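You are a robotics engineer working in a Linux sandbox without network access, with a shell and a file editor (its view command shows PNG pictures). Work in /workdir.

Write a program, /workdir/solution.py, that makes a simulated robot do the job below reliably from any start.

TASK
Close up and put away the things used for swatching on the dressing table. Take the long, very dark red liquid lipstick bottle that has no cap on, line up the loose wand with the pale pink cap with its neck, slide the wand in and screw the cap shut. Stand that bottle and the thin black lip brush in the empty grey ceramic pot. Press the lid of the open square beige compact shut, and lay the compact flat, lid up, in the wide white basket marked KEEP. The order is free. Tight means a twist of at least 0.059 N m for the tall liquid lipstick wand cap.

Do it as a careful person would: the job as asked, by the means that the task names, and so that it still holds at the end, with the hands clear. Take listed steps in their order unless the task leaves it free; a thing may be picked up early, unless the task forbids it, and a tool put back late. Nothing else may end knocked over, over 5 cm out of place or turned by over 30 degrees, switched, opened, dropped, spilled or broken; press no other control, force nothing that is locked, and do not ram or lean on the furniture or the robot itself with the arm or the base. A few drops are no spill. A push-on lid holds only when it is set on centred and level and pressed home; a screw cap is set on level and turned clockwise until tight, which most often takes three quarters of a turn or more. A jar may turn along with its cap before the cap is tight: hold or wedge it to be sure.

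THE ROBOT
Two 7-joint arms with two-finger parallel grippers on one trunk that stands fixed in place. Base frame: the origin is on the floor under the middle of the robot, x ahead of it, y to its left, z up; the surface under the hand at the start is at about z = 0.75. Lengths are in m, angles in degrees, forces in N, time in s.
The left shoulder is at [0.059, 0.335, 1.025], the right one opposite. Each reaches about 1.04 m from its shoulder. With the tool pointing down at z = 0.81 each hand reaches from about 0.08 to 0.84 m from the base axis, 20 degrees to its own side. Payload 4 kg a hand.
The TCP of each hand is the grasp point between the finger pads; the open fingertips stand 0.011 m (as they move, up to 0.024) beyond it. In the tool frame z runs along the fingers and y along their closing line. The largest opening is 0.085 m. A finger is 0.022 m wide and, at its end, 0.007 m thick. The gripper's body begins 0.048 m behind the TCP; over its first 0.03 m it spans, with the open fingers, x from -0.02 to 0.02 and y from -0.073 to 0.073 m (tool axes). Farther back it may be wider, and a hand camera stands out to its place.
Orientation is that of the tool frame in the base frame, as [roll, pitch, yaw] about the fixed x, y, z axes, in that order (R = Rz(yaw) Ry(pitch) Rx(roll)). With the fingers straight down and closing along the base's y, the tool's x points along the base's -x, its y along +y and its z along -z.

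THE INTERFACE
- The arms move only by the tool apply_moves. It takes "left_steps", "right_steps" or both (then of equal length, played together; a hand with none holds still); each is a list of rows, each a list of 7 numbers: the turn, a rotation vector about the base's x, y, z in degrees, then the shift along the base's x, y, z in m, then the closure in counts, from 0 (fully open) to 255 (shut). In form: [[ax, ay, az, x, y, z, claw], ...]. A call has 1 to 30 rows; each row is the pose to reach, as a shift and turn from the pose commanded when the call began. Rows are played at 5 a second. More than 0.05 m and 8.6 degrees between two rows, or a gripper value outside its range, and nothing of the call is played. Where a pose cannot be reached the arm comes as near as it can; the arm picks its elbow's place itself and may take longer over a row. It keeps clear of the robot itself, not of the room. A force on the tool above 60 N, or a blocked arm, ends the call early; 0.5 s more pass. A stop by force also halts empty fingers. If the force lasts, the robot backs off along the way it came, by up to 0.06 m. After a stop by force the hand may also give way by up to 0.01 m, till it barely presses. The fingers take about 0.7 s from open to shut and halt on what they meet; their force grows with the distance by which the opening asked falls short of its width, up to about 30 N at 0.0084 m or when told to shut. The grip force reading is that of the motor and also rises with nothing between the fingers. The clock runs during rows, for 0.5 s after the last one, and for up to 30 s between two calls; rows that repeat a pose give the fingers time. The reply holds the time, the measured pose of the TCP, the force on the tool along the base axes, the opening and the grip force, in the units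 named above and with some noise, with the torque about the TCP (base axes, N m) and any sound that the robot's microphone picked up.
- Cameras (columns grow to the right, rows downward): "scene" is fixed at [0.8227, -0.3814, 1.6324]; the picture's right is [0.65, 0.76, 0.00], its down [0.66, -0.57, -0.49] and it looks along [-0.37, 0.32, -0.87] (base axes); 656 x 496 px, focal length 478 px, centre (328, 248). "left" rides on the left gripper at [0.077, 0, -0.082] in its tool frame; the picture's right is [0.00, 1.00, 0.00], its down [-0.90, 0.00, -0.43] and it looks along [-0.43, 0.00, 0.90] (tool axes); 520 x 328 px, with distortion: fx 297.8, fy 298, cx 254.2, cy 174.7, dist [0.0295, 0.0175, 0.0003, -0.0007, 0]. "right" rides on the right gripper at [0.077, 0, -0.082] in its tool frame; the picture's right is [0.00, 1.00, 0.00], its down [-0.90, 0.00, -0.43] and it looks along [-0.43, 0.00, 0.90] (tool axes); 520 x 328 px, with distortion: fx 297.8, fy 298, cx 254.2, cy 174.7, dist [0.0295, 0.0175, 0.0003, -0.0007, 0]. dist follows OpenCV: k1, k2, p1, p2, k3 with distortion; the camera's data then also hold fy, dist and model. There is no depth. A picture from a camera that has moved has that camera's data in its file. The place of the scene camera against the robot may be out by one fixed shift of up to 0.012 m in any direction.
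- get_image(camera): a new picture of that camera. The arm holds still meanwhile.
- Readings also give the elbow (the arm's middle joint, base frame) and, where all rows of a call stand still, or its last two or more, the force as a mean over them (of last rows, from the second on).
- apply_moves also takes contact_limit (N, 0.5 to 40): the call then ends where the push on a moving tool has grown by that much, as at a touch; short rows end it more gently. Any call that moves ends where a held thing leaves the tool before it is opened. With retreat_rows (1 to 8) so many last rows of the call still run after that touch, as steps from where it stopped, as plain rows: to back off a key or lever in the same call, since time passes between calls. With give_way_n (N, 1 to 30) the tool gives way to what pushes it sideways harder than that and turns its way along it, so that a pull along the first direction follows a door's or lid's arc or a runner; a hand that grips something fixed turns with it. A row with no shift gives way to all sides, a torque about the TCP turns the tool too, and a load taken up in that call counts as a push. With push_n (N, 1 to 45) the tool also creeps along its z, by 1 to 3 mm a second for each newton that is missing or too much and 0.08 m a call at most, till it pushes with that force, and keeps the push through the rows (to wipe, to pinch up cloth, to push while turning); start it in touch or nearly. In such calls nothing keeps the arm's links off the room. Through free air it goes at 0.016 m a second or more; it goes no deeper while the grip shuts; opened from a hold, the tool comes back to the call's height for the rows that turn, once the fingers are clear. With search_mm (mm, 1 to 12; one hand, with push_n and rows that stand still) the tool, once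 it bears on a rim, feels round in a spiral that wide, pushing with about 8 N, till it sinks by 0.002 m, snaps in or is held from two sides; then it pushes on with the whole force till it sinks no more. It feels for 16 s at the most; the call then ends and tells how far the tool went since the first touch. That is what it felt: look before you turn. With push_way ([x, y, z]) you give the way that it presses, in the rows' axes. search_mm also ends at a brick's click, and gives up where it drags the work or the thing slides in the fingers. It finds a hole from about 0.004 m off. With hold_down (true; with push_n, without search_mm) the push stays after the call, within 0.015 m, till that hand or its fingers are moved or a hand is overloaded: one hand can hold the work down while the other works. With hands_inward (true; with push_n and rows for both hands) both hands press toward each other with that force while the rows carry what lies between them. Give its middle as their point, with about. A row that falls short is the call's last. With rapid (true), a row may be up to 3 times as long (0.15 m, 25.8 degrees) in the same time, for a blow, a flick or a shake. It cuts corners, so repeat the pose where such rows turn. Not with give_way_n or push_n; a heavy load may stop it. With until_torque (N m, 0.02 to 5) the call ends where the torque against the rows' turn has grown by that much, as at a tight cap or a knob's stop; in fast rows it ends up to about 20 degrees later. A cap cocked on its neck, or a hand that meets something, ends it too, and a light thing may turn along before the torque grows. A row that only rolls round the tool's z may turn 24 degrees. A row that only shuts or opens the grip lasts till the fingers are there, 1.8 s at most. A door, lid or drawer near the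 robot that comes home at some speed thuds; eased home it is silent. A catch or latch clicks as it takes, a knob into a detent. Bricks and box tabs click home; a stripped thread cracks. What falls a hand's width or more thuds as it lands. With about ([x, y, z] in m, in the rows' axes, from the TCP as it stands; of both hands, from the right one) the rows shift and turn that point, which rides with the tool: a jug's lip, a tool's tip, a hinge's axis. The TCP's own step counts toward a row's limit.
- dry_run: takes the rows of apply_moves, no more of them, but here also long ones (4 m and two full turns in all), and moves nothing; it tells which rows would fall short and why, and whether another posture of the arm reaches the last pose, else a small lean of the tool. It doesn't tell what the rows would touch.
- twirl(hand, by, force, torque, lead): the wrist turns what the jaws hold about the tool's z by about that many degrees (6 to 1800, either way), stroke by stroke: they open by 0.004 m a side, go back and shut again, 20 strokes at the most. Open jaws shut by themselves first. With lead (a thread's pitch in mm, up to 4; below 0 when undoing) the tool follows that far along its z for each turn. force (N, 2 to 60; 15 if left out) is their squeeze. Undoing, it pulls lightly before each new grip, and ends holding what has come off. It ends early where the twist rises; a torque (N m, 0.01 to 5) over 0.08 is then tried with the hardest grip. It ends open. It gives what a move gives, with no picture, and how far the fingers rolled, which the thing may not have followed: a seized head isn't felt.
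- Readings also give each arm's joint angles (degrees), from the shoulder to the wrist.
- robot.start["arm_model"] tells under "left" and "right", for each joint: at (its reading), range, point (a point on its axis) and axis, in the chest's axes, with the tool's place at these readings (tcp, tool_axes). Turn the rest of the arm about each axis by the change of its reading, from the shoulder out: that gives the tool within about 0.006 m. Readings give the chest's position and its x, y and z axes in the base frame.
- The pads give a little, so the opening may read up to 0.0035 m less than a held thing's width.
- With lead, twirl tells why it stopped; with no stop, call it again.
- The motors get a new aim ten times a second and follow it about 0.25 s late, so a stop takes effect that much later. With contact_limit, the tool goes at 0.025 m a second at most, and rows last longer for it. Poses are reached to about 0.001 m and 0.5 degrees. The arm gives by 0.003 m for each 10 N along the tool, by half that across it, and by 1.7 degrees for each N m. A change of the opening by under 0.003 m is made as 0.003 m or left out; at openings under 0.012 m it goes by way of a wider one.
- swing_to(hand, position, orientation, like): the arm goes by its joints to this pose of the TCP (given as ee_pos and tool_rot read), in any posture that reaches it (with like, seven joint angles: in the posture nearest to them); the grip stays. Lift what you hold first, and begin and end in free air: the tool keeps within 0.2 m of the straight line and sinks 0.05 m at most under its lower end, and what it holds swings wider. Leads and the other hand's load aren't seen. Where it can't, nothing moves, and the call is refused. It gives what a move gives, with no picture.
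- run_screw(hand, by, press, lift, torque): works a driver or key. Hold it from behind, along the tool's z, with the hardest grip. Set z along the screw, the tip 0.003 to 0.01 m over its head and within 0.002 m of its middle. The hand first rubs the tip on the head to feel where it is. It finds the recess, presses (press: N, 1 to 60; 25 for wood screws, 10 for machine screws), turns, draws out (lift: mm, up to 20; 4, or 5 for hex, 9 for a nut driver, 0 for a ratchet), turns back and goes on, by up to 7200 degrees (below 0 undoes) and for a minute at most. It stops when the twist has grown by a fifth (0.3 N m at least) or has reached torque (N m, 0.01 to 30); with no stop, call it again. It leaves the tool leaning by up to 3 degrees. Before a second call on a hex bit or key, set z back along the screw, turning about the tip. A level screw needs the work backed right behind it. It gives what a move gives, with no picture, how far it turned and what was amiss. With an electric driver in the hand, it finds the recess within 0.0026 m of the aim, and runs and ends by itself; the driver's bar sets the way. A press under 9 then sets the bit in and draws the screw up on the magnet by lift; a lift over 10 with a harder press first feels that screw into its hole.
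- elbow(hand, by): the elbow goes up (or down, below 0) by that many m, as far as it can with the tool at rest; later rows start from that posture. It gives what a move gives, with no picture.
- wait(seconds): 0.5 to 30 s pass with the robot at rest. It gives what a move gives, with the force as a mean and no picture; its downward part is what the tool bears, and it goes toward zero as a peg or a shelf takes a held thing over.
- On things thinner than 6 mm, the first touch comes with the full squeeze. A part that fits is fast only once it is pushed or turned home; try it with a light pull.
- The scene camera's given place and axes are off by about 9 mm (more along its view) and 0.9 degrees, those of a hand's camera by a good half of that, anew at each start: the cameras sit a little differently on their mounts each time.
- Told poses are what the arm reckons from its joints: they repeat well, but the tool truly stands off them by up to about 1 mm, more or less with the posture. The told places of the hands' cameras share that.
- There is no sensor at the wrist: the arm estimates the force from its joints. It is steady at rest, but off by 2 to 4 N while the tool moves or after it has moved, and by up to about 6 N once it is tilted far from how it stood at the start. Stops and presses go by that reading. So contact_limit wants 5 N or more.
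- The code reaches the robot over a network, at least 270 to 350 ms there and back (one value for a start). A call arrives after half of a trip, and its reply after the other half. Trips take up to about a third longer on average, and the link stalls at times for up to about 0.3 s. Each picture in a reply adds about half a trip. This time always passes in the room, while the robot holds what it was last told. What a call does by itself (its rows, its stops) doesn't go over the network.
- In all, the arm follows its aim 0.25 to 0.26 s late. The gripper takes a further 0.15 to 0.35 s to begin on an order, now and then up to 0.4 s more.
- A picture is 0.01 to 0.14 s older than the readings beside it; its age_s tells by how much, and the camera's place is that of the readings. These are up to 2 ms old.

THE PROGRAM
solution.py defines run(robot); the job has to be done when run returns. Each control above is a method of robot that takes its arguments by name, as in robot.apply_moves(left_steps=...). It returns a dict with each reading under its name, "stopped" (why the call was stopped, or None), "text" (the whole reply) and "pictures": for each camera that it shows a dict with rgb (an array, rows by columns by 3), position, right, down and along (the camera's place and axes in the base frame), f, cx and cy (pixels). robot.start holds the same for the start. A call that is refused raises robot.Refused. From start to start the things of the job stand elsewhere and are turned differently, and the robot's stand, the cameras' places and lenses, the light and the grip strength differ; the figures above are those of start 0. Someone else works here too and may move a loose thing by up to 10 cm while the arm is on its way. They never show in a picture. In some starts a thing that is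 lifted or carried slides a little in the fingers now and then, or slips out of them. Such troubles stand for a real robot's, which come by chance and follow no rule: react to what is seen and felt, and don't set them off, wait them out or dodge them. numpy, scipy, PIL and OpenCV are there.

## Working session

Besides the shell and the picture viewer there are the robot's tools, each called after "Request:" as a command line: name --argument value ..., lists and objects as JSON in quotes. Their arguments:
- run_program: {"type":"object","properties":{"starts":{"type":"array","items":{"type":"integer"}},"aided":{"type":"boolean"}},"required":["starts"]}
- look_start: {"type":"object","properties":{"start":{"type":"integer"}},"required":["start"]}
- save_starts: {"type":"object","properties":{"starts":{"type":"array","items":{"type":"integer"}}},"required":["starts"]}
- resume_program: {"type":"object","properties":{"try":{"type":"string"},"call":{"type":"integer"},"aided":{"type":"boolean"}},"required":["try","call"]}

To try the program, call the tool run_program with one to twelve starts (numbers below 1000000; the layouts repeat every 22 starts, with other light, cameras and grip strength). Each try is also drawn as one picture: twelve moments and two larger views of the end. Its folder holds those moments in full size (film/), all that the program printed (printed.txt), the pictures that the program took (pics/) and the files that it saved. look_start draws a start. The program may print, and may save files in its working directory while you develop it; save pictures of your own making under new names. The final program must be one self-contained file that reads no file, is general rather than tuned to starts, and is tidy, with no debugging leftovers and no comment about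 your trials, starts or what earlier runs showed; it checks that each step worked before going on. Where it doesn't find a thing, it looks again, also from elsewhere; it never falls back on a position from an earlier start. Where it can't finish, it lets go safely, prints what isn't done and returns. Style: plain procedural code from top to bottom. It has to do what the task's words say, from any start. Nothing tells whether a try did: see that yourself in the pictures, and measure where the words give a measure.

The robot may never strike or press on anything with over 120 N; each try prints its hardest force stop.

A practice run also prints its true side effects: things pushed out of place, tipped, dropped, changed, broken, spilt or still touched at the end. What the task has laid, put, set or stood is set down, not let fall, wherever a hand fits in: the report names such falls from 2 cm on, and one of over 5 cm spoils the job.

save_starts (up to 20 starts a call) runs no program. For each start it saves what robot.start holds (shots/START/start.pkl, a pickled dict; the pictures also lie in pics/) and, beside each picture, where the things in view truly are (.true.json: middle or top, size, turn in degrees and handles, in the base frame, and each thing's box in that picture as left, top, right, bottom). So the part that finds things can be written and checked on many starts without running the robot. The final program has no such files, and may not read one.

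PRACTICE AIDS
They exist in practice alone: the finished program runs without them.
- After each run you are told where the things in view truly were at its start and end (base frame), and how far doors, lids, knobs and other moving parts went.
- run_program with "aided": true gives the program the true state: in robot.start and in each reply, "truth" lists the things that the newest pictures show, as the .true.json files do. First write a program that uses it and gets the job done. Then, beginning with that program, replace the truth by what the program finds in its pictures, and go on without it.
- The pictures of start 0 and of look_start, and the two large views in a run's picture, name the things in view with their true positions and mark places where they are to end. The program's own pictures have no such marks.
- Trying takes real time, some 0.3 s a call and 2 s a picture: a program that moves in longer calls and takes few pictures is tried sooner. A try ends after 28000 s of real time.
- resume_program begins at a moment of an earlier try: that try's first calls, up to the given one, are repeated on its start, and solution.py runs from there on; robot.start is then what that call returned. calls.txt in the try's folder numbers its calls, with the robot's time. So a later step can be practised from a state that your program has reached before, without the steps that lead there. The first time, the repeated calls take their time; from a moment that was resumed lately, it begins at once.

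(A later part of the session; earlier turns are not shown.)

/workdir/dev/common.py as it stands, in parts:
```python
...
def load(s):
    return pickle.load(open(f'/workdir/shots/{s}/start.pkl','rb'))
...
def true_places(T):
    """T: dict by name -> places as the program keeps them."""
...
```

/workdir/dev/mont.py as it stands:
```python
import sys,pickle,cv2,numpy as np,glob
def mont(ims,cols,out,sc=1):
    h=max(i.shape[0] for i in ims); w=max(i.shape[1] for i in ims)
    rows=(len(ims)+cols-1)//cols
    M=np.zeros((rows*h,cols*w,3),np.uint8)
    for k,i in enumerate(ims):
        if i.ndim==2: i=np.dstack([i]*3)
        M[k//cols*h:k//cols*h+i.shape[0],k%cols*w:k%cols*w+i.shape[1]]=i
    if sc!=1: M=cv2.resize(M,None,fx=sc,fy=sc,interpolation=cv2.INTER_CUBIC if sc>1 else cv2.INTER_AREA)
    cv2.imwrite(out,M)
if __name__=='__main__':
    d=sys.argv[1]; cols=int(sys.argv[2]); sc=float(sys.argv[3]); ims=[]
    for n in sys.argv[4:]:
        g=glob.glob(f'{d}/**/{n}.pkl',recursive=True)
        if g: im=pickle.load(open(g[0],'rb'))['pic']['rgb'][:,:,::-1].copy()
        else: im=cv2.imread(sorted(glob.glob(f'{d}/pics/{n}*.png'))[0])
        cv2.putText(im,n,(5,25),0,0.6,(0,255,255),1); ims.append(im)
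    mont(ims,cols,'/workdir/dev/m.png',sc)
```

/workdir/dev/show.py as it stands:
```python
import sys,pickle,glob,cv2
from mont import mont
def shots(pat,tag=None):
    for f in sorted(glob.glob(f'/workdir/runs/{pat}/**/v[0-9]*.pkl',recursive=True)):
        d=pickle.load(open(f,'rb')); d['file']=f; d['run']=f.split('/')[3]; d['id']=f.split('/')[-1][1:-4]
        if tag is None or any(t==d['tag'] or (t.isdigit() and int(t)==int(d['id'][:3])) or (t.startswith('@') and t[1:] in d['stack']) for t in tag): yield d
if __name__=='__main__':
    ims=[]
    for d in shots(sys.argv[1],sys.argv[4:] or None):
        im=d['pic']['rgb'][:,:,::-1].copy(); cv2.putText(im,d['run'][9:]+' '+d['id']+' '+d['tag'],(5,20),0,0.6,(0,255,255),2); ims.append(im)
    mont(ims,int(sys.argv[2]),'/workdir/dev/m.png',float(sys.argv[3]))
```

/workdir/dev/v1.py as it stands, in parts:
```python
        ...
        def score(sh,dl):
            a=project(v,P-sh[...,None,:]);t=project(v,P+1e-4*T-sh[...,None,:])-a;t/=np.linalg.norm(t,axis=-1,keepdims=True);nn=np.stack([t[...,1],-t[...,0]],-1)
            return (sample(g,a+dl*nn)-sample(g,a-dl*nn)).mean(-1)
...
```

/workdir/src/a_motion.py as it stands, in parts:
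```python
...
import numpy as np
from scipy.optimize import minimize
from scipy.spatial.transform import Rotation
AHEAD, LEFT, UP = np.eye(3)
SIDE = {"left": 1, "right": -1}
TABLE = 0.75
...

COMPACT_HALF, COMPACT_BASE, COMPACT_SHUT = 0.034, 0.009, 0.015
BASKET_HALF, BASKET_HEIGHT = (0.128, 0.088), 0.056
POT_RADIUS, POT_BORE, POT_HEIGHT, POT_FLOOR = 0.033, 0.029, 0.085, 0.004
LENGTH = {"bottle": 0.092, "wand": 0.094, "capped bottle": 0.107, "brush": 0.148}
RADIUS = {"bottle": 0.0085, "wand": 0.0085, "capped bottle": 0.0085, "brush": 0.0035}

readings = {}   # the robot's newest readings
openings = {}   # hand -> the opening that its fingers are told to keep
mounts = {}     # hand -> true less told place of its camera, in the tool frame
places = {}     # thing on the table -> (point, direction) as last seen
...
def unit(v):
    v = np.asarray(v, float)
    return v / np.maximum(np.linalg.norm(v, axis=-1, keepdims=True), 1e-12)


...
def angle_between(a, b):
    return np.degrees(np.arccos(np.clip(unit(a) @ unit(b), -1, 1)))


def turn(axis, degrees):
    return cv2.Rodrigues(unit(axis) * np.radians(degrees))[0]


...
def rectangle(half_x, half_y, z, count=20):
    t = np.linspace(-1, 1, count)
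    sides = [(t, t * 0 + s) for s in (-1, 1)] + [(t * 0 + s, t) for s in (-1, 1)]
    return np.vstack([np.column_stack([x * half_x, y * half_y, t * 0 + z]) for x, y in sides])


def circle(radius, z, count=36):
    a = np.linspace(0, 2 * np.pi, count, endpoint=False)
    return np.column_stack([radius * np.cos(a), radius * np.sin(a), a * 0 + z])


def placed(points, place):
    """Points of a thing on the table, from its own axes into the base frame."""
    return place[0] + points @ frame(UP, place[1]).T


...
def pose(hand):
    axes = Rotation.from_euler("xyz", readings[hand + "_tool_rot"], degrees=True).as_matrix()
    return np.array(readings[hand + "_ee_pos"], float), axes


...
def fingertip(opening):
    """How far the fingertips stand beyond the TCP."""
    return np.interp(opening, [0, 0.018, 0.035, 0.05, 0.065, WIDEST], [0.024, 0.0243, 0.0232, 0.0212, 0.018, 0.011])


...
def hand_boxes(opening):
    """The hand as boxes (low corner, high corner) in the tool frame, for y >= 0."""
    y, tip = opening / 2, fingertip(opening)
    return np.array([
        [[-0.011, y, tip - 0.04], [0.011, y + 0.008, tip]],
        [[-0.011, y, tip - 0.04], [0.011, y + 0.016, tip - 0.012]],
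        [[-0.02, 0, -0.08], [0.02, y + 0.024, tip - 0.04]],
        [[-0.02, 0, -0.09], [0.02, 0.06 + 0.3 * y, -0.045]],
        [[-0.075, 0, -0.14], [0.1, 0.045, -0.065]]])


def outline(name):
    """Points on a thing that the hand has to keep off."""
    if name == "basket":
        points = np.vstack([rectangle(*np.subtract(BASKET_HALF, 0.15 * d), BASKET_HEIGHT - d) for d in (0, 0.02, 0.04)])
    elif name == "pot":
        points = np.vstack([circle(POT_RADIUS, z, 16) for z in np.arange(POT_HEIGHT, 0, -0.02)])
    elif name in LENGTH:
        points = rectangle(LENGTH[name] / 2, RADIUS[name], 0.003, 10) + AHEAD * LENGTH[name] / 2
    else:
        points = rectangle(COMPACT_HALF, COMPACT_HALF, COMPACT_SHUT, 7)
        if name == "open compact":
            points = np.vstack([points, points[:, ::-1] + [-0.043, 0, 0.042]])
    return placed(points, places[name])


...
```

```bash
cd /workdir/src; cat > b_camera.py <<'EOF'


# ---------------------------------------------------------------- hand cameras

def project(view, points):
    """Pixel (column, row) of each point."""
    c = (points - view["position"]) @ view["axes"]
    depth = np.maximum(c[..., 2], 0.005)
    x, y = c[..., 0] / depth, c[..., 1] / depth
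    k1, k2, p1, p2, k3 = view.get("dist", np.zeros(5))
    r2 = np.minimum(x * x + y * y, 2.0)
    gain = 1 + r2 * (k1 + r2 * (k2 + r2 * k3)) + 2 * p1 * np.clip(y, -2, 2) + 2 * p2 * np.clip(x, -2, 2)
    return np.stack([view["cx"] + view["f"] * (x * gain + p2 * r2),
                     view["cy"] + view.get("fy", view["f"]) * (y * gain + p1 * r2)], axis=-1)


def sample(image, pixels):
    """The image's values at these pixels; nan outside it."""
    return map_coordinates(image, [pixels[..., 1], pixels[..., 0]], order=1, cval=np.nan)


def in_tool_frame(hand, picture):
    p, axes = pose(hand)
    return dict(picture, position=(picture["position"] - p) @ axes,
                axes=axes.T @ np.column_stack([picture["right"], picture["down"], picture["along"]]))


def pad_edges(opening):
    """Points on the inner outline of both finger pads, and the outline's direction there."""
    tip, corner = fingertip(opening), np.radians([15, 30, 45, 60, 75])
    x = np.r_[np.full(10, -0.011), np.linspace(-0.006, 0.006, 10), -0.007 - 0.004 * np.sin(corner)]
    z = np.r_[np.linspace(-0.02, -0.005, 10), np.zeros(10), -0.004 + 0.004 * np.cos(corner)] + tip
    slope = np.r_[np.full(10, np.pi / 2), np.zeros(10), corner]
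    points = np.column_stack([x, x * 0 + opening / 2, z])
    ways = np.column_stack([np.cos(slope), x * 0, np.sin(slope)])
    return np.vstack([points, points * [1, -1, 1]]), np.vstack([ways, -ways])


def find_mount(shots):
    """How far a camera sits off its told place, from its own fingers in (tool frame view, opening) pairs."""
    greys = [cv2.GaussianBlur(view["rgb"].mean(axis=2), (0, 0), 1) for view, _ in shots]

    def contrast(millimetres, reach):
        total = 0
        for (view, opening), grey in zip(shots, greys):
            points, ways = pad_edges(opening)
            points = points - millimetres[..., None, :] / 1000
            at = project(view, points)
            normal = unit(project(view, points + 1e-4 * ways) - at)[..., ::-1] * [1, -1]
            total += np.nan_to_num(sample(grey, at + reach * normal) - sample(grey, at - reach * normal)).mean(axis=-1)
        return total

    grid = np.array(list(itertools.product(np.arange(-13.5, 14, 1.5), repeat=3)))
    best = grid[np.argmax(contrast(grid, 3))]
    for reach in (2, 1):
        best = climb(lambda offsets: contrast(offsets, reach), best, np.full(3, 0.5))[0]
    return best / 1000


def climb(score, start, steps, halvings=4):
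    """Pattern search for the peak of a score that takes many parameter sets at once."""
    around = np.array(list(itertools.product((0, -1, 1), repeat=len(start))))
    for _ in range(60):
        trials = start + around * steps
        scores = score(trials)
        start = trials[np.argmax(scores)]
        if np.argmax(scores) == 0:
            steps, halvings = np.divide(steps, 2), halvings - 1
            if halvings == 0:
                break
    return start, scores.max()


def box_mask(view, boxes):
    """Where these boxes, each given by its corners, lie in the picture."""
    mask = np.zeros(view["rgb"].shape[:2], np.uint8)
    for corners in boxes:
        if ((corners - view["position"]) @ view["axes"][:, 2]).min() > 0.01:
            cv2.fillConvexPoly(mask, cv2.convexHull(np.round(project(view, corners)).astype(np.int32)), 1)
    return cv2.dilate(mask, np.ones((5, 5), np.uint8)) > 0


def finger_corners(hand):
    p, axes = pose(hand)
    return [p + (np.array(list(itertools.product(*box.T))) * [1, side, 1]) @ axes.T
            for box in hand_boxes(readings[hand + "_grip_width"])[:4] for side in (1, -1)]


def ramp(values, zero, one):
    return np.clip((values - zero) / (one - zero), 0, 1)


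def make_view(hand, picture):
    """A picture with its camera's true place, and maps of how well each pixel fits each colour."""
    view = dict(picture, position=picture["position"] + pose(hand)[1] @ mounts[hand],
                axes=np.column_stack([picture["right"], picture["down"], picture["along"]]))
    rgb = cv2.GaussianBlur(picture["rgb"].astype(np.float32), (0, 0), 0.6)
    grey = rgb.mean(axis=2)
    rgb /= np.median(rgb[grey > 0.7 * np.percentile(grey, 90)], axis=0)
    soft = cv2.GaussianBlur(rgb, (0, 0), 1.0)
    grey = rgb.mean(axis=2)
    warm = (soft[..., 0] - soft[..., 1:].mean(axis=2)) / (soft.mean(axis=2) + 0.2)
    view["mask"] = box_mask(view, finger_corners("left") + finger_corners("right"))
    view.update(grey=grey, warm=warm)
    return view
EOF
sed -i 's/from scipy.optimize import minimize/from scipy.ndimage import map_coordinates/' a_motion.py
cd ../dev; cat > vis.py <<'EOF'
from common import *
from show import shots
from mont import mont
import glob,os,time,sys
for f in sorted(glob.glob('/workdir/src/[abc]_*.py')): exec(open(f).read())
_MF='/workdir/dev/mounts.pkl'
_M=pickle.load(open(_MF,'rb')) if os.path.exists(_MF) else {}
def run_mounts(run):
    if run not in _M:
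        _M[run]={}
        for h in SIDE:
            sh=[]
            for d in shots(run):
                if d['cam']==h and len(sh)<2:
                    readings.update(d['S']); sh.append((in_tool_frame(h,d['pic']),d['S'][h+'_grip_width']))
            _M[run][h]=find_mount(sh)
        pickle.dump(_M,open(_MF,'wb'))
    return _M[run]
def view_of(d):
    mounts.update(d['mounts'] if len(d.get('mounts',{}))==2 else run_mounts(d['run'])); readings.update(d['S'])
    return make_view(d['cam'],d['pic'])
def draw(im,v,pts,col=(0,0,255),sc=1,r=1):
    for q in project(v,np.asarray(pts).reshape(-1,3)):
        if abs(q).max()<5000: cv2.circle(im,tuple(np.round((q+.5)*sc-.5).astype(int)),r,col,-1)
def big(v,sc): return cv2.resize(np.ascontiguousarray(v['rgb'][:,:,::-1]),None,fx=sc,fy=sc,interpolation=cv2.INTER_CUBIC)
EOF
cat > t1.py <<'EOF'
from vis import *
# per-picture mount estimates in run 011
for d in shots('011*'):
    h=d['cam']; readings.update(d['S']); w=d['S'][h+'_grip_width']
    if w>0.015:
        t=time.time(); m=find_mount([(in_tool_frame(h,d['pic']),w)]); print(h,d['id'],d['tag'],w,np.round(m*1000,1),round(time.time()-t,2))
ims=[]
for d in shots('011*',['3','5','33','51','61','64','91','95','100']):
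    v=view_of(d); im=big(v,1); e=cv2.morphologyEx(v['mask'].astype('u1'),cv2.MORPH_GRADIENT,np.ones((2,2)))>0; im[e]=(0,255,0)
    places.clear(); places.update(true_places(d['T']))
    for n in places: draw(im,v,outline(n))
    ims.append(im)
mont(ims,3,'m.png')
EOF
python3 t1.py
```

```text
left 000l  0.0851 [-0.4  2.9 -7.1] 0.08
right 000r  0.0851 [1.1 1.9 3. ] 0.06
left 003l far 0.0851 [-1.6  2.3 -7.6] 0.06
right 009r far 0.0851 [1.5 1.1 3.6] 0.06
left 033l hover compact 0.0829 [-0.9  2.5 -8.2] 0.06
left 038l held compact 0.0679 [0.  1.9 2.8] 0.07
left 042l hover basket 0.0679 [0.3 2.1 3. ] 0.06
left 047l laid compact 0.078 [-1.4  1.5 -7.1] 0.06
left 051l hover wand 0.0347 [-2.2  2.2 -5.6] 0.06
right 057r hover bottle 0.0347 [0.9 1.8 4.2] 0.06
right 064r hover brush 0.022 [0.1 1.  2.9] 0.06
right 068r hover brush 0.022 [0.1 1.1 2.7] 0.06
right 080r hover brush 0.0199 [0.7 1.1 3.4] 0.06
right 085r hover brush 0.0227 [-1.5  1.6  3.9] 0.06
right 106r full pot 0.0178 [-0.9  0.9  4.9] 0.06
```

View /workdir/dev/m.png

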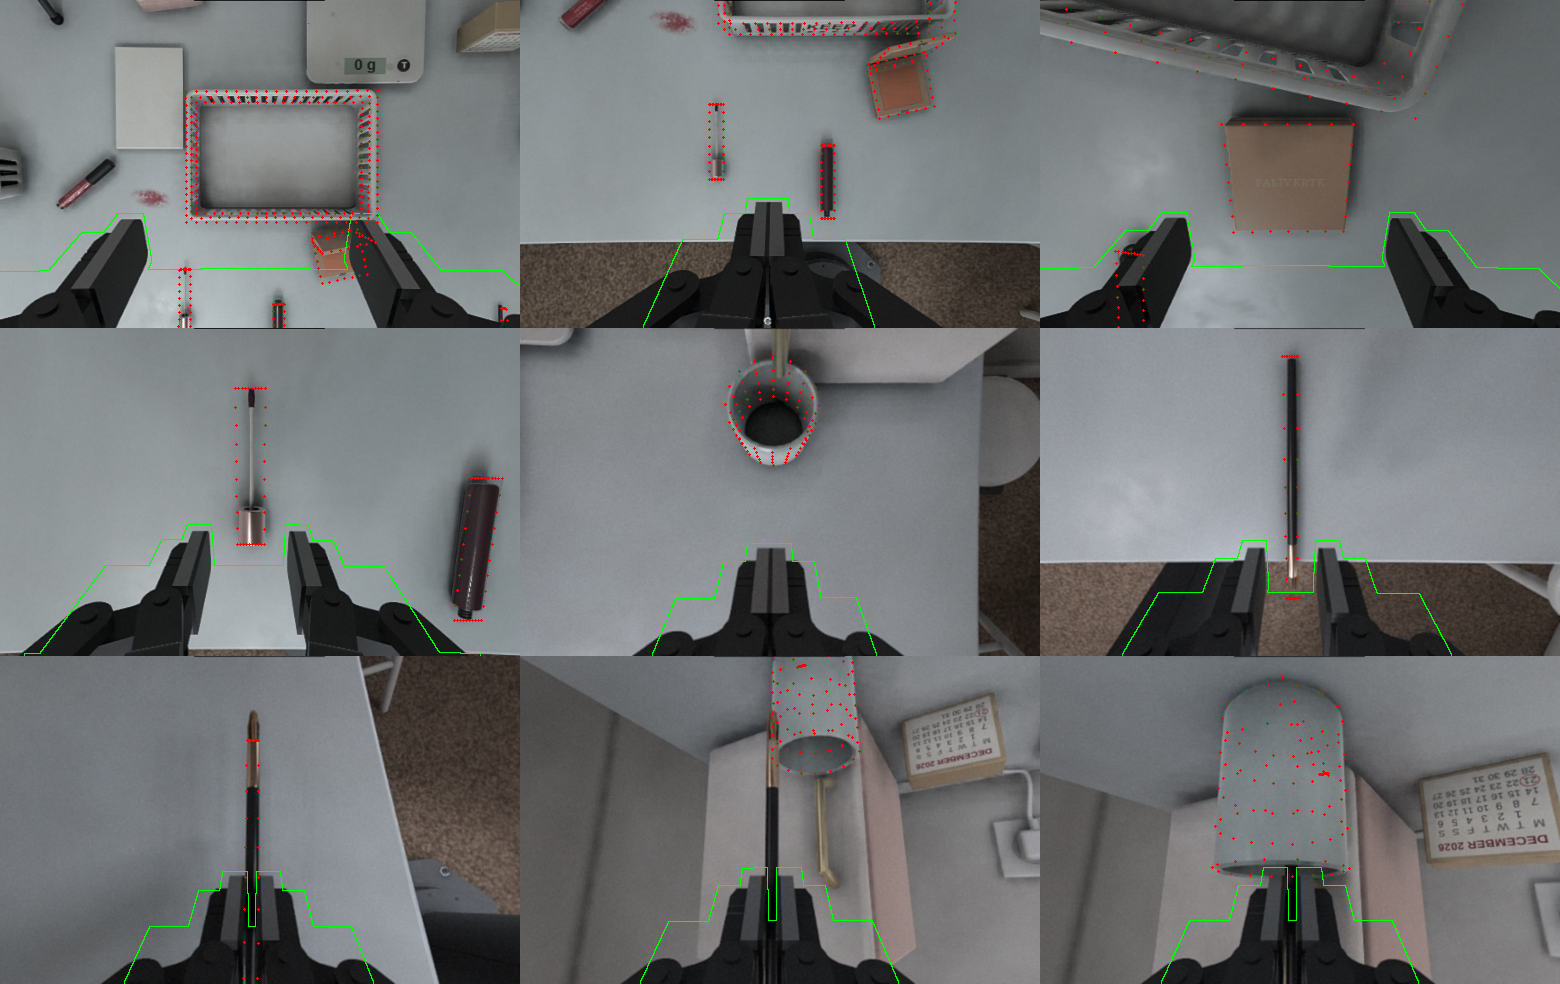

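```bash
cd /workdir/src; python3 - <<'EOF'
s=open('a_motion.py').read()
a=s.index("        [[-0.011, y, tip - 0.04], [0.011, y + 0.016"); b=s.index("def outline")
s=s[:a]+'''        [[-0.011, y, tip - 0.04], [0.011, y + 0.014, tip - 0.012]],
        [[-0.016, y, -0.06], [0.016, y + 0.027, tip - 0.04]],
        [[-0.02, 0, -0.08], [0.02, 0.063 + 0.25 * y, -0.048]],
        [[-0.075, 0, -0.14], [0.1, 0.045, -0.065]]])


'''+s[b:]
open('a_motion.py','w').write(s)
s=open('b_camera.py').read()
s=s.replace('''.min() > 0.01:''','''.mean() > 0.02:''')
a=s.index("def finger_corners"); b=s.index("def ramp")
s=s[:a]+'''def finger_corners(hand):
    p, axes = pose(hand)
    boxes = hand_boxes(readings[hand + "_grip_width"])[:4]
    boxes[3, 0, 1] = boxes[0, 0, 1]
    return [p + (np.array(list(itertools.product(*box.T))) * [1, side, 1]) @ axes.T
            for box in boxes for side in (1, -1)]


'''+s[b:]
open('b_camera.py','w').write(s)
EOF
cd ../dev; cat > t2.py <<'EOF'
from vis import *
# orthophoto strips of each thing at its true place: rgb / grey / warm
def ortho(v,place,x0,x1,hy,z,res):
    X,Y=np.meshgrid(np.arange(x0,x1,res),np.arange(-hy,hy,res)); px=project(v,placed(np.stack([X,Y,X*0+z],-1),place)).astype('f4')
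    g=lambda im: cv2.remap(im,px[...,0],px[...,1],cv2.INTER_LINEAR)
    cm=lambda a: cv2.applyColorMap((np.clip(a,0,1)*255).astype('u1'),cv2.COLORMAP_JET)
    return np.hstack([g(np.ascontiguousarray(v['rgb'][:,:,::-1])),cm(g(v['grey'])/1.6),cm(g(v['warm'])/0.8+0.0)])
rows=[]
for run in ('012_start45','012_start46','012_start52','012_start58','012_start61'):
    D={d['id']:d for d in shots(run)}; r=[]
    P=true_places(D['015r']['T'])
    a=np.vstack([ortho(view_of(D['005l']),P['wand'],-.015,.16,.018,0,.0005),ortho(view_of(D['005l']),P['bottle'],-.015,.16,.018,0,.0005),ortho(view_of(D['013r']),P['brush'],-.015,.16,.014,0,.0005)])
    b=ortho(view_of(D['007l']),P['open compact'],-.05,.05,.05,.009,.0005)
    rows.append(np.hstack([a,b[:len(a)]]))
D={d['id']:d for d in shots('011*')}
f=lambda i,n:(view_of(D[i]),true_places(D[i]['T'])[n])
a=np.vstack([ortho(*f('051l','wand'),-.015,.16,.018,0,.0005),ortho(*f('051l','bottle'),-.015,.16,.018,0,.0005),ortho(*f('085r','brush'),-.015,.16,.014,0,.0005)])
rows.append(np.hstack([a,ortho(*f('030l','compact'),-.05,.05,.05,.015,.0005)[:len(a)]]))
bar=cv2.applyColorMap(np.tile(np.linspace(0,255,rows[0].shape[1]).astype('u1'),(20,1)),cv2.COLORMAP_JET); bar[:,::rows[0].shape[1]//8]=0
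cv2.imwrite('m.png',np.vstack(rows+[bar]))
EOF
python3 t2.py
```

```text
(no output)
```

View /workdir/dev/m.png

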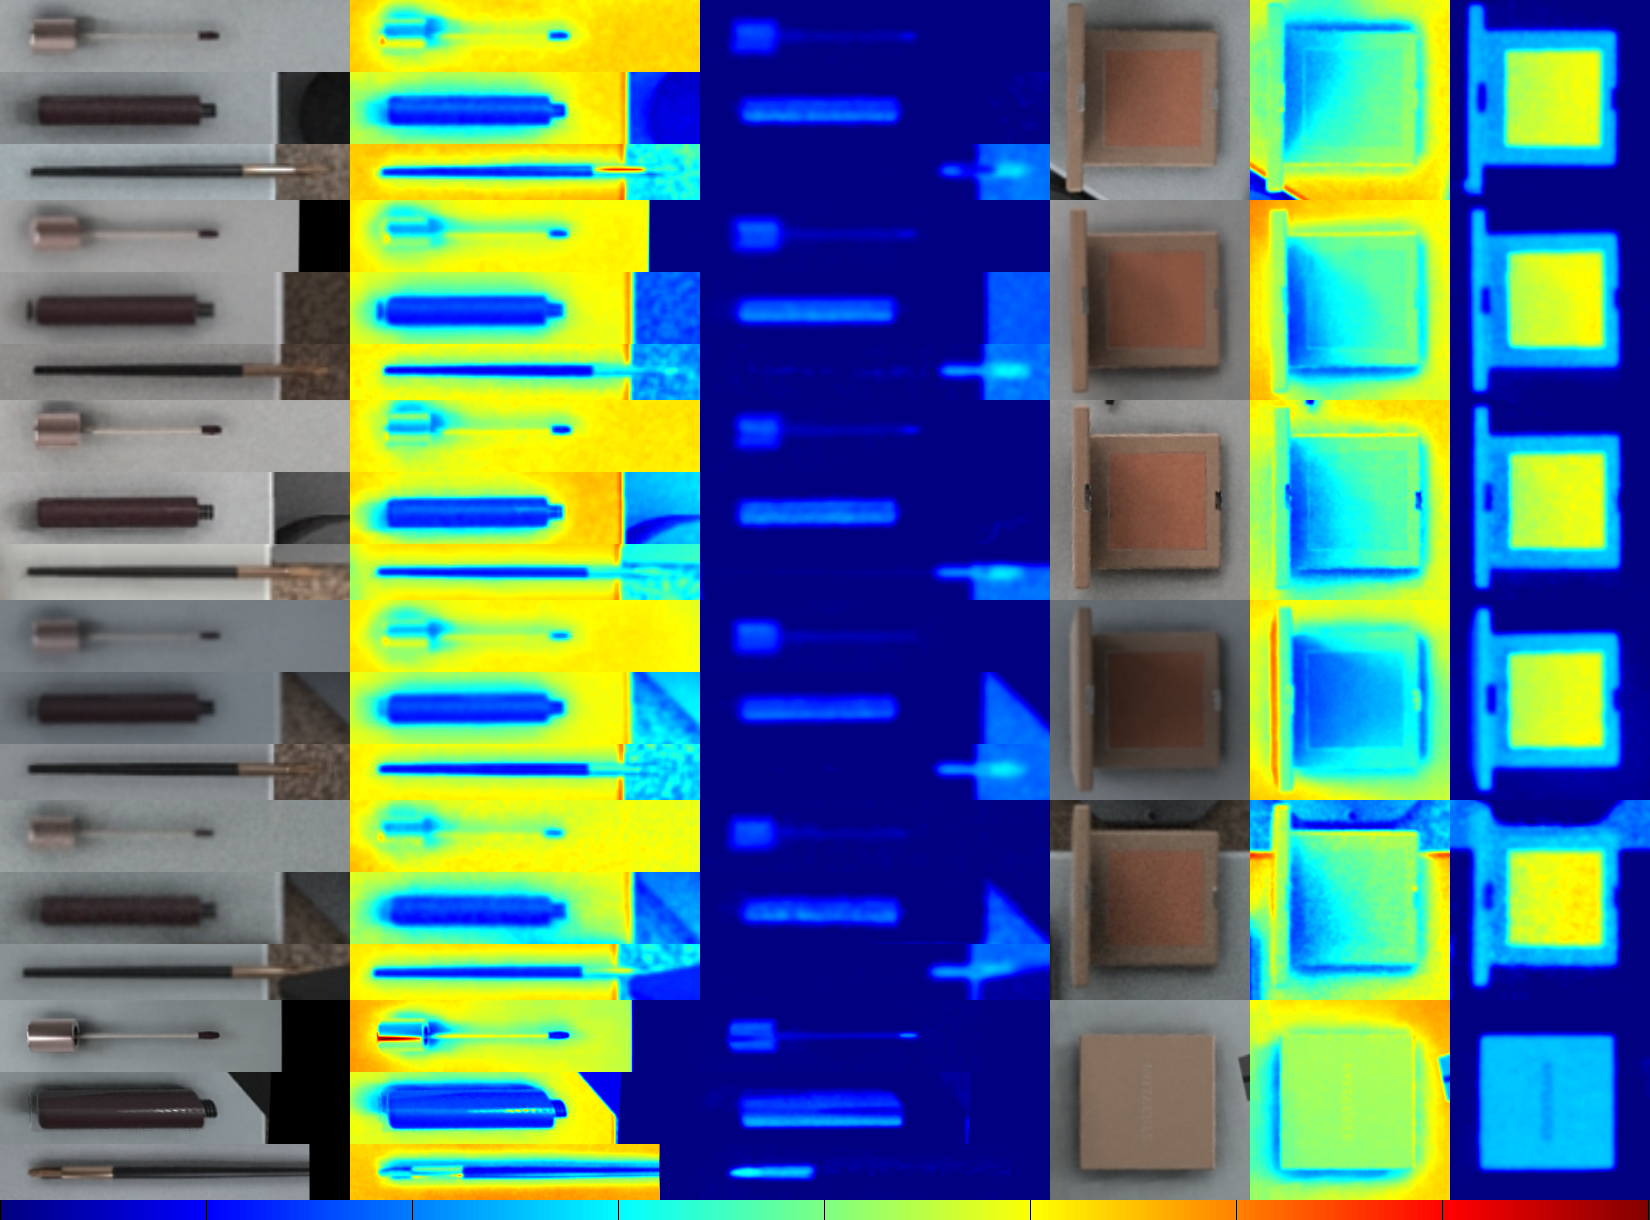

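```bash
cd /workdir/dev; cat > t3.py <<'EOF'
from vis import *
ims=[]
cm=lambda a: cv2.applyColorMap((np.clip(a,0,1)*255).astype('u1'),cv2.COLORMAP_JET)
for run,i in (('012_start45','3'),('012_start52','11'),('012_start58','11'),('012_start46','15'),('012_start62','15')):
    d=next(shots(run,[i])); v=view_of(d); g=cv2.GaussianBlur(v['grey'],(0,0),0.7)
    th=1-cv2.morphologyEx(g,cv2.MORPH_OPEN,cv2.getStructuringElement(cv2.MORPH_ELLIPSE,(13,13)))/g
    dog=g/cv2.GaussianBlur(g,(0,0),4)-1
    ims+=[cm(v['grey']/1.6)[:260],cm(th/0.4)[:260],cm(dog/0.2)[:260]]
mont(ims,3,'m.png')
EOF
python3 t3.py
```

```text
(no output)
```

View /workdir/dev/m.png

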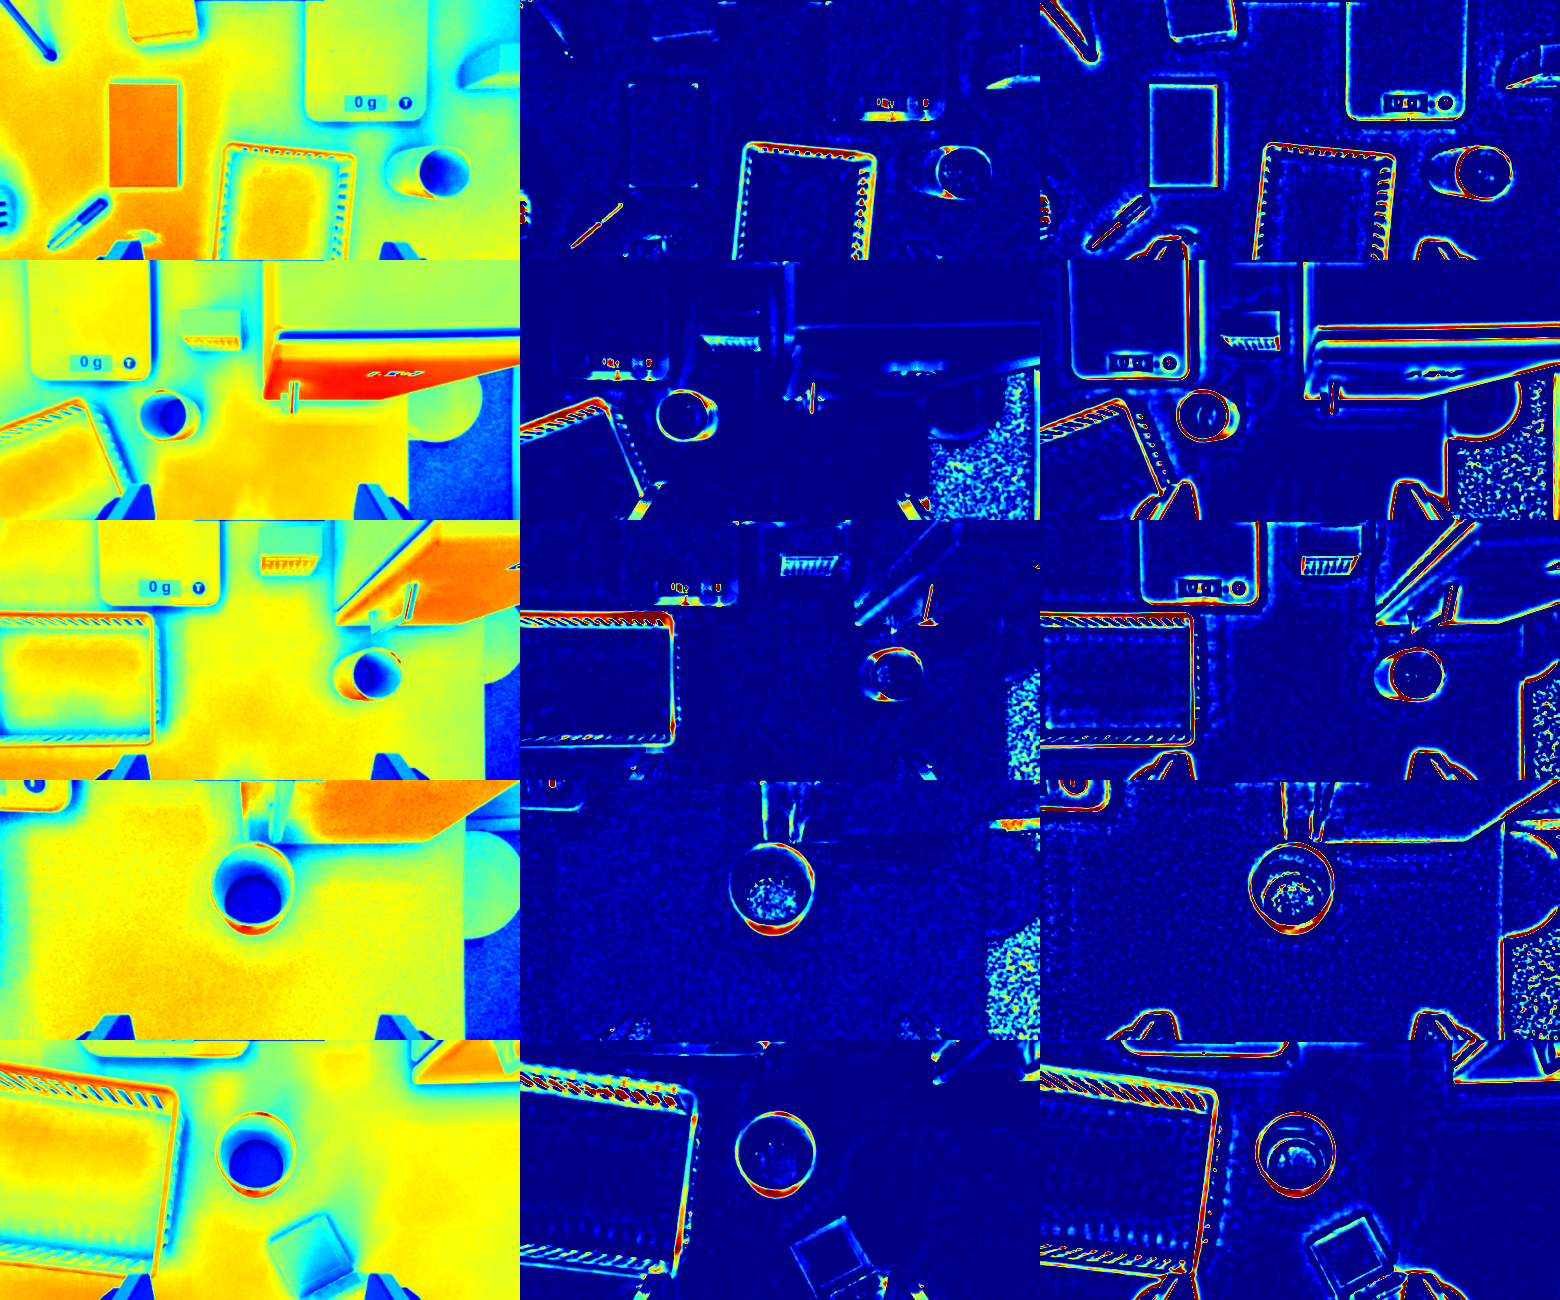

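```bash
cd /workdir/src; python3 - <<'EOF'
s=open('b_camera.py').read()
a=s.index('    view["mask"] =')
s=s[:a]+'''    ridge = grey / (cv2.GaussianBlur(grey, (0, 0), 4) + 1e-3) - 1
    light, tinted, orange = ramp(grey, 0.4, 0.62), ramp(warm, 0.035, 0.1), ramp(warm, 0.3, 0.39)
    case = ramp(warm, 0.08, 0.17) * np.maximum(ramp(grey, 0.35, 0.55), ramp(warm, 0.19, 0.23))
    colours = {
        "any": np.ones_like(grey), "light": light, "dark": 1 - light, "dusky": ramp(grey, 0.8, 0.5),
        "neutral": 1 - tinted, "plain": light * (1 - tinted), "black": (1 - light) * ramp(warm, 0.15, 0.09),
        "wine": tinted * ramp(grey, 0.7, 0.45) * (1 - orange), "metal": tinted * ramp(grey, 0.3, 0.48) * (1 - orange),
        "case": case, "not case": 1 - case, "beige": case * (1 - orange), "orange": orange,
        "rim": ramp(ridge, 0.01, 0.12) * light * (1 - tinted), "even": ramp(ridge, 0.08, 0.0)}
    hidden = box_mask(view, finger_corners("left") + finger_corners("right"))
    hidden[:2] = True
    view["colours"] = {name: np.where(hidden, np.nan, fit) for name, fit in colours.items()}
    view.update(grey=grey, warm=warm)
    return view
'''
open('b_camera.py','w').write(s)
EOF
cat > c_models.py <<'EOF'


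# ---------------------------------------------------------------- what the things look like
# A model is a list of parts (weight, colour inside, colour outside, points, outward normals, depth).
# Flat things have x, y, z from the middle of their foot. Rods have x from their first end, y across
# the line of sight, z toward the camera, and a fourth number for how far a round end face bulges.

def flanks(weight, inside, outside, first, last, radius, last_radius=None):
    along = np.linspace(first, last, 8)
    radii = np.linspace(radius, last_radius or radius, 8)
    points = np.array([[s, side * r, 0, 0] for s, r in zip(along, radii) for side in (-1, 1)])
    return weight, inside, outside, points, np.sign(points) * [0, 1, 0, 0], 0.7 * radii.min()


def end_face(weight, inside, outside, at, way, radius, spread=(-0.5, -0.2, 0.2, 0.5)):
    points = np.array([[at, k * radius, 0, way * radius * np.sqrt(1 - k * k)] for k in spread])
    return weight, inside, outside, points, np.array([way, 0, 0, 0]), 0.004


def seam(weight, inside, outside, at, radius):
    points = np.array([[at, k * radius, radius * np.sqrt(1 - k * k), 0] for k in (-0.4, 0, 0.4)])
    return weight, inside, outside, points, np.array([1, 0, 0, 0]), 0.004


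def patch(weight, colour, points):
    return weight, colour, "any", np.array(points, float), 0, 0


def square_edge(weight, inside, outside, half, z):
    points = rectangle(half, half, z, 7)
    points = points[abs(abs(points[:, 0]) - abs(points[:, 1])) > 1e-6]
    return weight, inside, outside, points, np.trunc(points / half * 1.01) * [1, 1, 0], 0.008


def open_lid(points):
    """From the lid lying shut to the lid standing open."""
    hinge = np.array([-COMPACT_HALF, 0, COMPACT_BASE])
    return hinge + (points - hinge) @ turn(-LEFT, LID_OPEN).T


def models():
    body = [flanks(3, "wine", "neutral", 0.01, 0.078, 0.007), end_face(1, "wine", "neutral", 0.006, -1, 0.006)]
    rim = rectangle(BASKET_HALF[0] - 0.003, BASKET_HALF[1] - 0.003, BASKET_HEIGHT, 14).reshape(4, 14, 3)[:, 1:-1]
    _, _, _, edge, out, depth = square_edge(0, "", "", COMPACT_HALF, COMPACT_BASE)
    edge, out = edge[out[:, 0] >= 0], out[out[:, 0] >= 0]
    return {
        "bottle": body + [flanks(2, "black", "light", 0.0855, 0.0905, 0.0042),
                          patch(2, "dark", [[s, 0, 0, 0] for s in np.arange(0.083, 0.0905, 0.001)]),
                          end_face(1, "black", "light", 0.092, 1, 0.004)],
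        "capped bottle": body + [flanks(3, "metal", "neutral", 0.088, 0.105, 0.0085),
                                 end_face(1, "metal", "neutral", 0.107, 1, 0.0085)],
        "wand": [flanks(3, "metal", "neutral", 0.002, 0.021, 0.0085),
                 flanks(3, "dusky", "light", 0.0855, 0.0915, 0.002),
                 end_face(1, "metal", "neutral", 0, -1, 0.0085),
                 end_face(1, "dusky", "light", 0.094, 1, 0.001),
                 patch(2, "plain", [[s, y, 0, 0] for s in np.arange(0.04, 0.1, 0.008) for y in (-0.007, 0.007)])],
        "brush": [flanks(2, "black", "light", 0.06, 0.1, 0.0034, 0.0031),
                  flanks(2, "black", "light", 0.004, 0.055, 0.0021, 0.0033),
                  end_face(1, "black", "light", 0, -1, 0.002), seam(1, "black", "metal", 0.105, 0.003),
                  patch(1, "metal", [[s, 0, 0, 0] for s in np.arange(0.11, 0.126, 0.003)])],
        "compact": [patch(2, "beige", rectangle(0.014, 0.014, COMPACT_SHUT, 3)),
                    square_edge(4, "beige", "not case", COMPACT_HALF, COMPACT_SHUT - 0.003)],
        "open compact": [patch(2, "case", rectangle(0.02, 0.02, COMPACT_BASE, 3)),
                         patch(1, "orange", rectangle(0.016, 0.016, COMPACT_BASE, 3)),
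                         square_edge(1, "orange", "beige", 0.024, COMPACT_BASE),
                         (2, "case", "not case", edge, out, depth),
                         patch(3, "case", open_lid(edge - 0.002 * out + 0.003 * UP))],
        "pot": [patch(1, "dusky", circle(0.012, POT_HEIGHT, 8)),
                patch(3, "rim", circle(POT_BORE + 0.002, POT_HEIGHT)),
                patch(1, "even", circle(POT_BORE - 0.003, POT_HEIGHT))],
        "basket": [patch(1, "rim", side) for side in rim]}


MODELS = models()


def match(view, name, origins, ways, margin, colours=None, prune=False):
    """How well a thing fits the picture (0 to 1) at each origin and direction, probed margin from its outline."""
    colours = colours or view["colours"]
    rod = name in LENGTH
    sides = unit(np.cross(view["position"] - origins if rod else UP, ways))
    axes = np.stack([ways, sides, np.cross(ways, sides)], axis=1)
    camera = np.einsum("nij,nj->ni", axes, view["position"] - origins)
    whole = sum(part[0] for part in MODELS[name])
    scores, live = np.ones(len(origins)), np.arange(len(origins))

    def probe(colour, points):
        world = origins[live, None] + points[:, :3] @ axes[live]
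        if rod:
            bulge = points[:, 3] * np.minimum(abs(points[:, 0] - camera[live, :1]) / camera[live, 2:], 3)
            world += bulge[..., None] * ways[live, None]
        return sample(colours[colour], project(view, world))

    for weight, inside, outside, points, normals, depth in MODELS[name]:
        fits = probe(inside, points - normals * min(margin, depth))
        if outside != "any":
            fits *= probe(outside, points + normals * margin)
        scores[live] *= (0.03 + 0.97 * np.nan_to_num(fits, nan=UNSEEN).mean(axis=1)) ** (weight / whole)
        if prune:
            live = live[np.argsort(-scores[live])]
            keep = max(500, len(live) // (1 if points is MODELS[name][0][3] else 3))
            scores[live[keep:]], live = 0, live[:keep]
    return scores


def widened(view, name, pixels):
    """The colour maps of a model, spread out so that a rough guess fits as well."""
    disc = cv2.getStructuringElement(cv2.MORPH_ELLIPSE, (2 * pixels + 1,) * 2)
    used = {colour for part in MODELS[name] for colour in part[1:3]}
    return {colour: cv2.GaussianBlur(cv2.dilate(np.nan_to_num(view["colours"][colour]), disc), (0, 0), pixels / 2)
            * view["colours"]["any"] for colour in used}


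def level_ways(yaws):
    return np.column_stack([np.cos(yaws), np.sin(yaws), yaws * 0])


def find_on_table(view, name):
    """The best fit of a thing that lies or stands on the table: (score, (point, direction))."""
    height = TABLE + RADIUS.get(name, 0)
    anchor = MODELS[name][0][3][:, :3].mean(axis=0)
    pixel = (view["position"][2] - height) / view["f"]
    spots = np.array(np.meshgrid(np.arange(0.25, 0.95, 0.005), np.arange(-0.55, 0.45, 0.005), height + anchor[2]))
    spots = spots.reshape(3, -1).T
    rough, finer = widened(view, name, int(0.005 / pixel) + 1), widened(view, name, int(0.0015 / pixel) + 1)
    spots = spots[sample(finer[MODELS[name][0][1]], project(view, spots)) > 0.5]
    if not len(spots):
        return 0.0, None
    yaws = np.radians([0.0] if name == "pot" else np.arange(0, 360, 6))
    trials = np.column_stack([np.repeat(spots[:, :2], len(yaws), axis=0), np.tile(yaws, len(spots))])

    def poses(trials):
        ways = level_ways(trials[:, 2])
        origins = np.column_stack([trials[:, :2], np.full(len(trials), height)])
        return origins - anchor[0] * ways - anchor[1] * np.cross(UP, ways), ways

    scores = match(view, name, *poses(trials), 0.004, rough, prune=True)
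    fits = []
    for _ in range(8):
        best = trials[np.argmax(scores)]
        scores[(np.hypot(*(trials - best)[:, :2].T) < 0.02) & (np.cos(trials[:, 2] - best[2]) > 0.9)] = 0
        best = climb(lambda t: match(view, name, *poses(t), 0.003, finer), best, [0.003, 0.003, 0.05], 2)[0]
        best = climb(lambda t: match(view, name, *poses(t), 1.5 * pixel), best, [0.001, 0.001, 0.015], 3)[0]
        origins, ways = poses(best[None])
        fits.append((match(view, name, origins, ways, 0.003)[0], (origins[0], ways[0])))
    return max(fits, key=lambda fit: fit[0])
EOF
python3 - <<'EOF'
s=open('a_motion.py').read()
s=s.replace('''COMPACT_HALF, COMPACT_BASE, COMPACT_SHUT = 0.034, 0.009, 0.015''','''COMPACT_HALF, COMPACT_BASE, COMPACT_SHUT, LID_OPEN = 0.034, 0.009, 0.015, 80''')
s=s.replace('''
readings = {}''','''
UNSEEN = 0.5    # the fit of a point that is hidden or outside the picture

readings = {}''')
open('a_motion.py','w').write(s)
EOF
cd ../dev; cat > t4.py <<'EOF'
from vis import *
from multiprocessing import Pool
def mid(n,p): return p[0]+p[1]*LENGTH.get(n,0)/2
def job(a):
    f,names=a; d=pickle.load(open(f,'rb')); d['run']=f.split('/')[3]; d['id']=f.split('/')[-1][1:-4]
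    v=view_of(d); T=dict(pickle.load(open(sorted(glob.glob(os.path.dirname(f)+'/v*.pkl'))[-1],'rb'))['T']); T.update(d['T']); P=true_places(T); out=[]
    for n in names:
        t=time.time(); sc,pl=find_on_table(v,n); t=time.time()-t; vis=0; e=a=999
        if n in P:
            places.update(P); vis=np.isfinite(sample(v['colours']['any'],project(v,outline(n)))).mean()
            if pl is not None:
                e=np.linalg.norm(mid(n,pl)-mid(n,P[n]))*1000; a=angle_between(pl[1],P[n][1]); per={'basket':180,'compact':90,'pot':1e-9}.get(n,360); a=abs((a+per/2)%per-per/2)
        out.append((n,d['run'][9:],d['id'],vis,sc,e,a,t))
    return out
if __name__=='__main__':
    names=sys.argv[2].split(',') if len(sys.argv)>2 and sys.argv[2] else list(MODELS)
    D=[d for d in shots(sys.argv[1],sys.argv[3:] or None)]
    for r in {d['run'] for d in D}: run_mounts(r)
    R=sum(Pool(2).map(job,[(d['file'],names) for d in D]),[])
    for n in names:
        r=[x for x in R if x[0]==n]; good=[x for x in r if x[5]<10 and x[6]<8]; bad=[x for x in r if x not in good]
        full=[x for x in good if x[3]>.93]
        print(f'== {n}: good {len(good)} full {len(full)} time {np.mean([x[7] for x in r]):.2f}/{max(x[7] for x in r):.2f}', end=' ')
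        if full: print('score',np.percentile([x[4] for x in full],[0,10,50,100]).round(2),'err',np.percentile([x[5] for x in full],[50,100]).round(1),'ang',np.percentile([x[6] for x in full],[50,100]).round(1),'lowest',[x[1:3] for x in sorted(full,key=lambda x:x[4])[:3]],end='')
        f=lambda x:f'{x[1]}/{x[2]} v{x[3]:.1f} s{x[4]:.2f} e{x[5]:.0f} a{x[6]:.0f}'
        print('\n   missed:',[f(x) for x in bad if x[3]>.85][:8]); print('   false:',[f(x) for x in sorted(bad,key=lambda x:-x[4])[:5]])
EOF
time python3 t4.py '012*'
```

```text
== bottle: good 30 full 26 time 0.33/1.21 score [0.93 0.98 0.99 1.  ] err [1.8 5.1] ang [0.4 1.4] lowest [('52', '013r'), ('46', '013r'), ('63', '000r')]
   missed: ['61/000r v1.0 s0.57 e597 a48', '61/013r v1.0 s0.68 e477 a94']
   false: ['49/003l v0.7 s0.89 e0 a179', '62/003l v0.7 s0.88 e0 a180', '61/000l v0.7 s0.87 e7 a178', '48/003l v0.7 s0.87 e2 a179', '46/003l v0.7 s0.87 e4 a179']
== capped bottle: good 0 full 0 time 0.31/1.08 
   missed: []
   false: ['61/000l v0.0 s0.72 e999 a999', '48/003l v0.0 s0.70 e999 a999', '49/003l v0.0 s0.69 e999 a999', '62/003l v0.0 s0.68 e999 a999', '46/003l v0.0 s0.68 e999 a999']
== wand: good 21 full 20 time 0.38/1.04 score [0.9  0.96 0.98 1.  ] err [1.9 6.2] ang [0.2 0.8] lowest [('46', '003l'), ('49', '000l'), ('63', '000l')]
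   missed: []
   false: ['48/015r v0.0 s0.78 e671 a100', '63/015r v0.0 s0.74 e641 a116', '62/015r v0.0 s0.73 e657 a106', '52/003l v0.4 s0.73 e610 a59', '58/011r v0.0 s0.72 e682 a91']
== brush: good 23 full 10 time 0.33/0.65 score [0.98 0.98 0.99 1.  ] err [1.5 2.6] ang [0.4 0.9] lowest [('45', '013r'), ('48', '013r'), ('52', '013r')]
   missed: []
   false: ['45/015r v0.0 s0.77 e447 a121', '48/015r v0.0 s0.71 e455 a130', '52/015r v0.0 s0.68 e444 a55', '53/011r v0.0 s0.68 e470 a136', '58/011r v0.3 s0.67 e489 a47']
== compact: good 0 full 0 time 0.17/0.50 
   missed: []
   false: ['48/005l v0.0 s0.86 e999 a999', '49/000r v0.0 s0.83 e999 a999', '46/000l v0.0 s0.83 e999 a999', '46/005l v0.0 s0.81 e999 a999', '62/000r v0.0 s0.80 e999 a999']
== open compact: good 43 full 26 time 0.20/0.44 score [0.62 0.8  0.94 0.99] err [1.7 5.4] ang [0.3 2.9] lowest [('46', '000l'), ('48', '005l'), ('62', '000l')]
   missed: ['46/000r v1.0 s0.88 e2 a89', '49/000r v1.0 s0.53 e249 a26', '62/000r v1.0 s0.55 e307 a149']
   false: ['49/003l v0.7 s0.88 e1 a90', '46/000r v1.0 s0.88 e2 a89', '48/011r v0.4 s0.84 e2 a91', '49/000l v0.7 s0.80 e6 a89', '46/011r v0.3 s0.77 e1 a92']
== pot: good 34 full 30 time 0.06/0.08 score [0.93 0.94 0.98 1.  ] err [2.6 7.6] ang [0. 0.] lowest [('58', '000r'), ('45', '000r'), ('63', '000r')]
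   missed: []
   false: ['58/013r v0.0 s0.65 e400 a0', '45/005l v0.0 s0.63 e380 a0', '52/013r v0.0 s0.63 e374 a0', '53/005l v0.4 s0.62 e296 a0', '49/000l v0.2 s0.61 e203 a0']
== basket: good 41 full 8 time 0.16/0.37 score [0.93 0.93 0.97 1.  ] err [3. 6.] ang [0.3 0.7] lowest [('63', '000l'), ('58', '003l'), ('61', '003l')]
   missed: []
   false: ['62/011r v0.5 s0.66 e14 a1', '52/011r v0.3 s0.65 e239 a22', '46/000l v0.7 s0.65 e11 a0', '45/011r v0.3 s0.63 e263 a84', '45/000r v0.5 s0.62 e32 a0']
real	1m24.616s
user	2m26.316s
sys	0m10.329s
```

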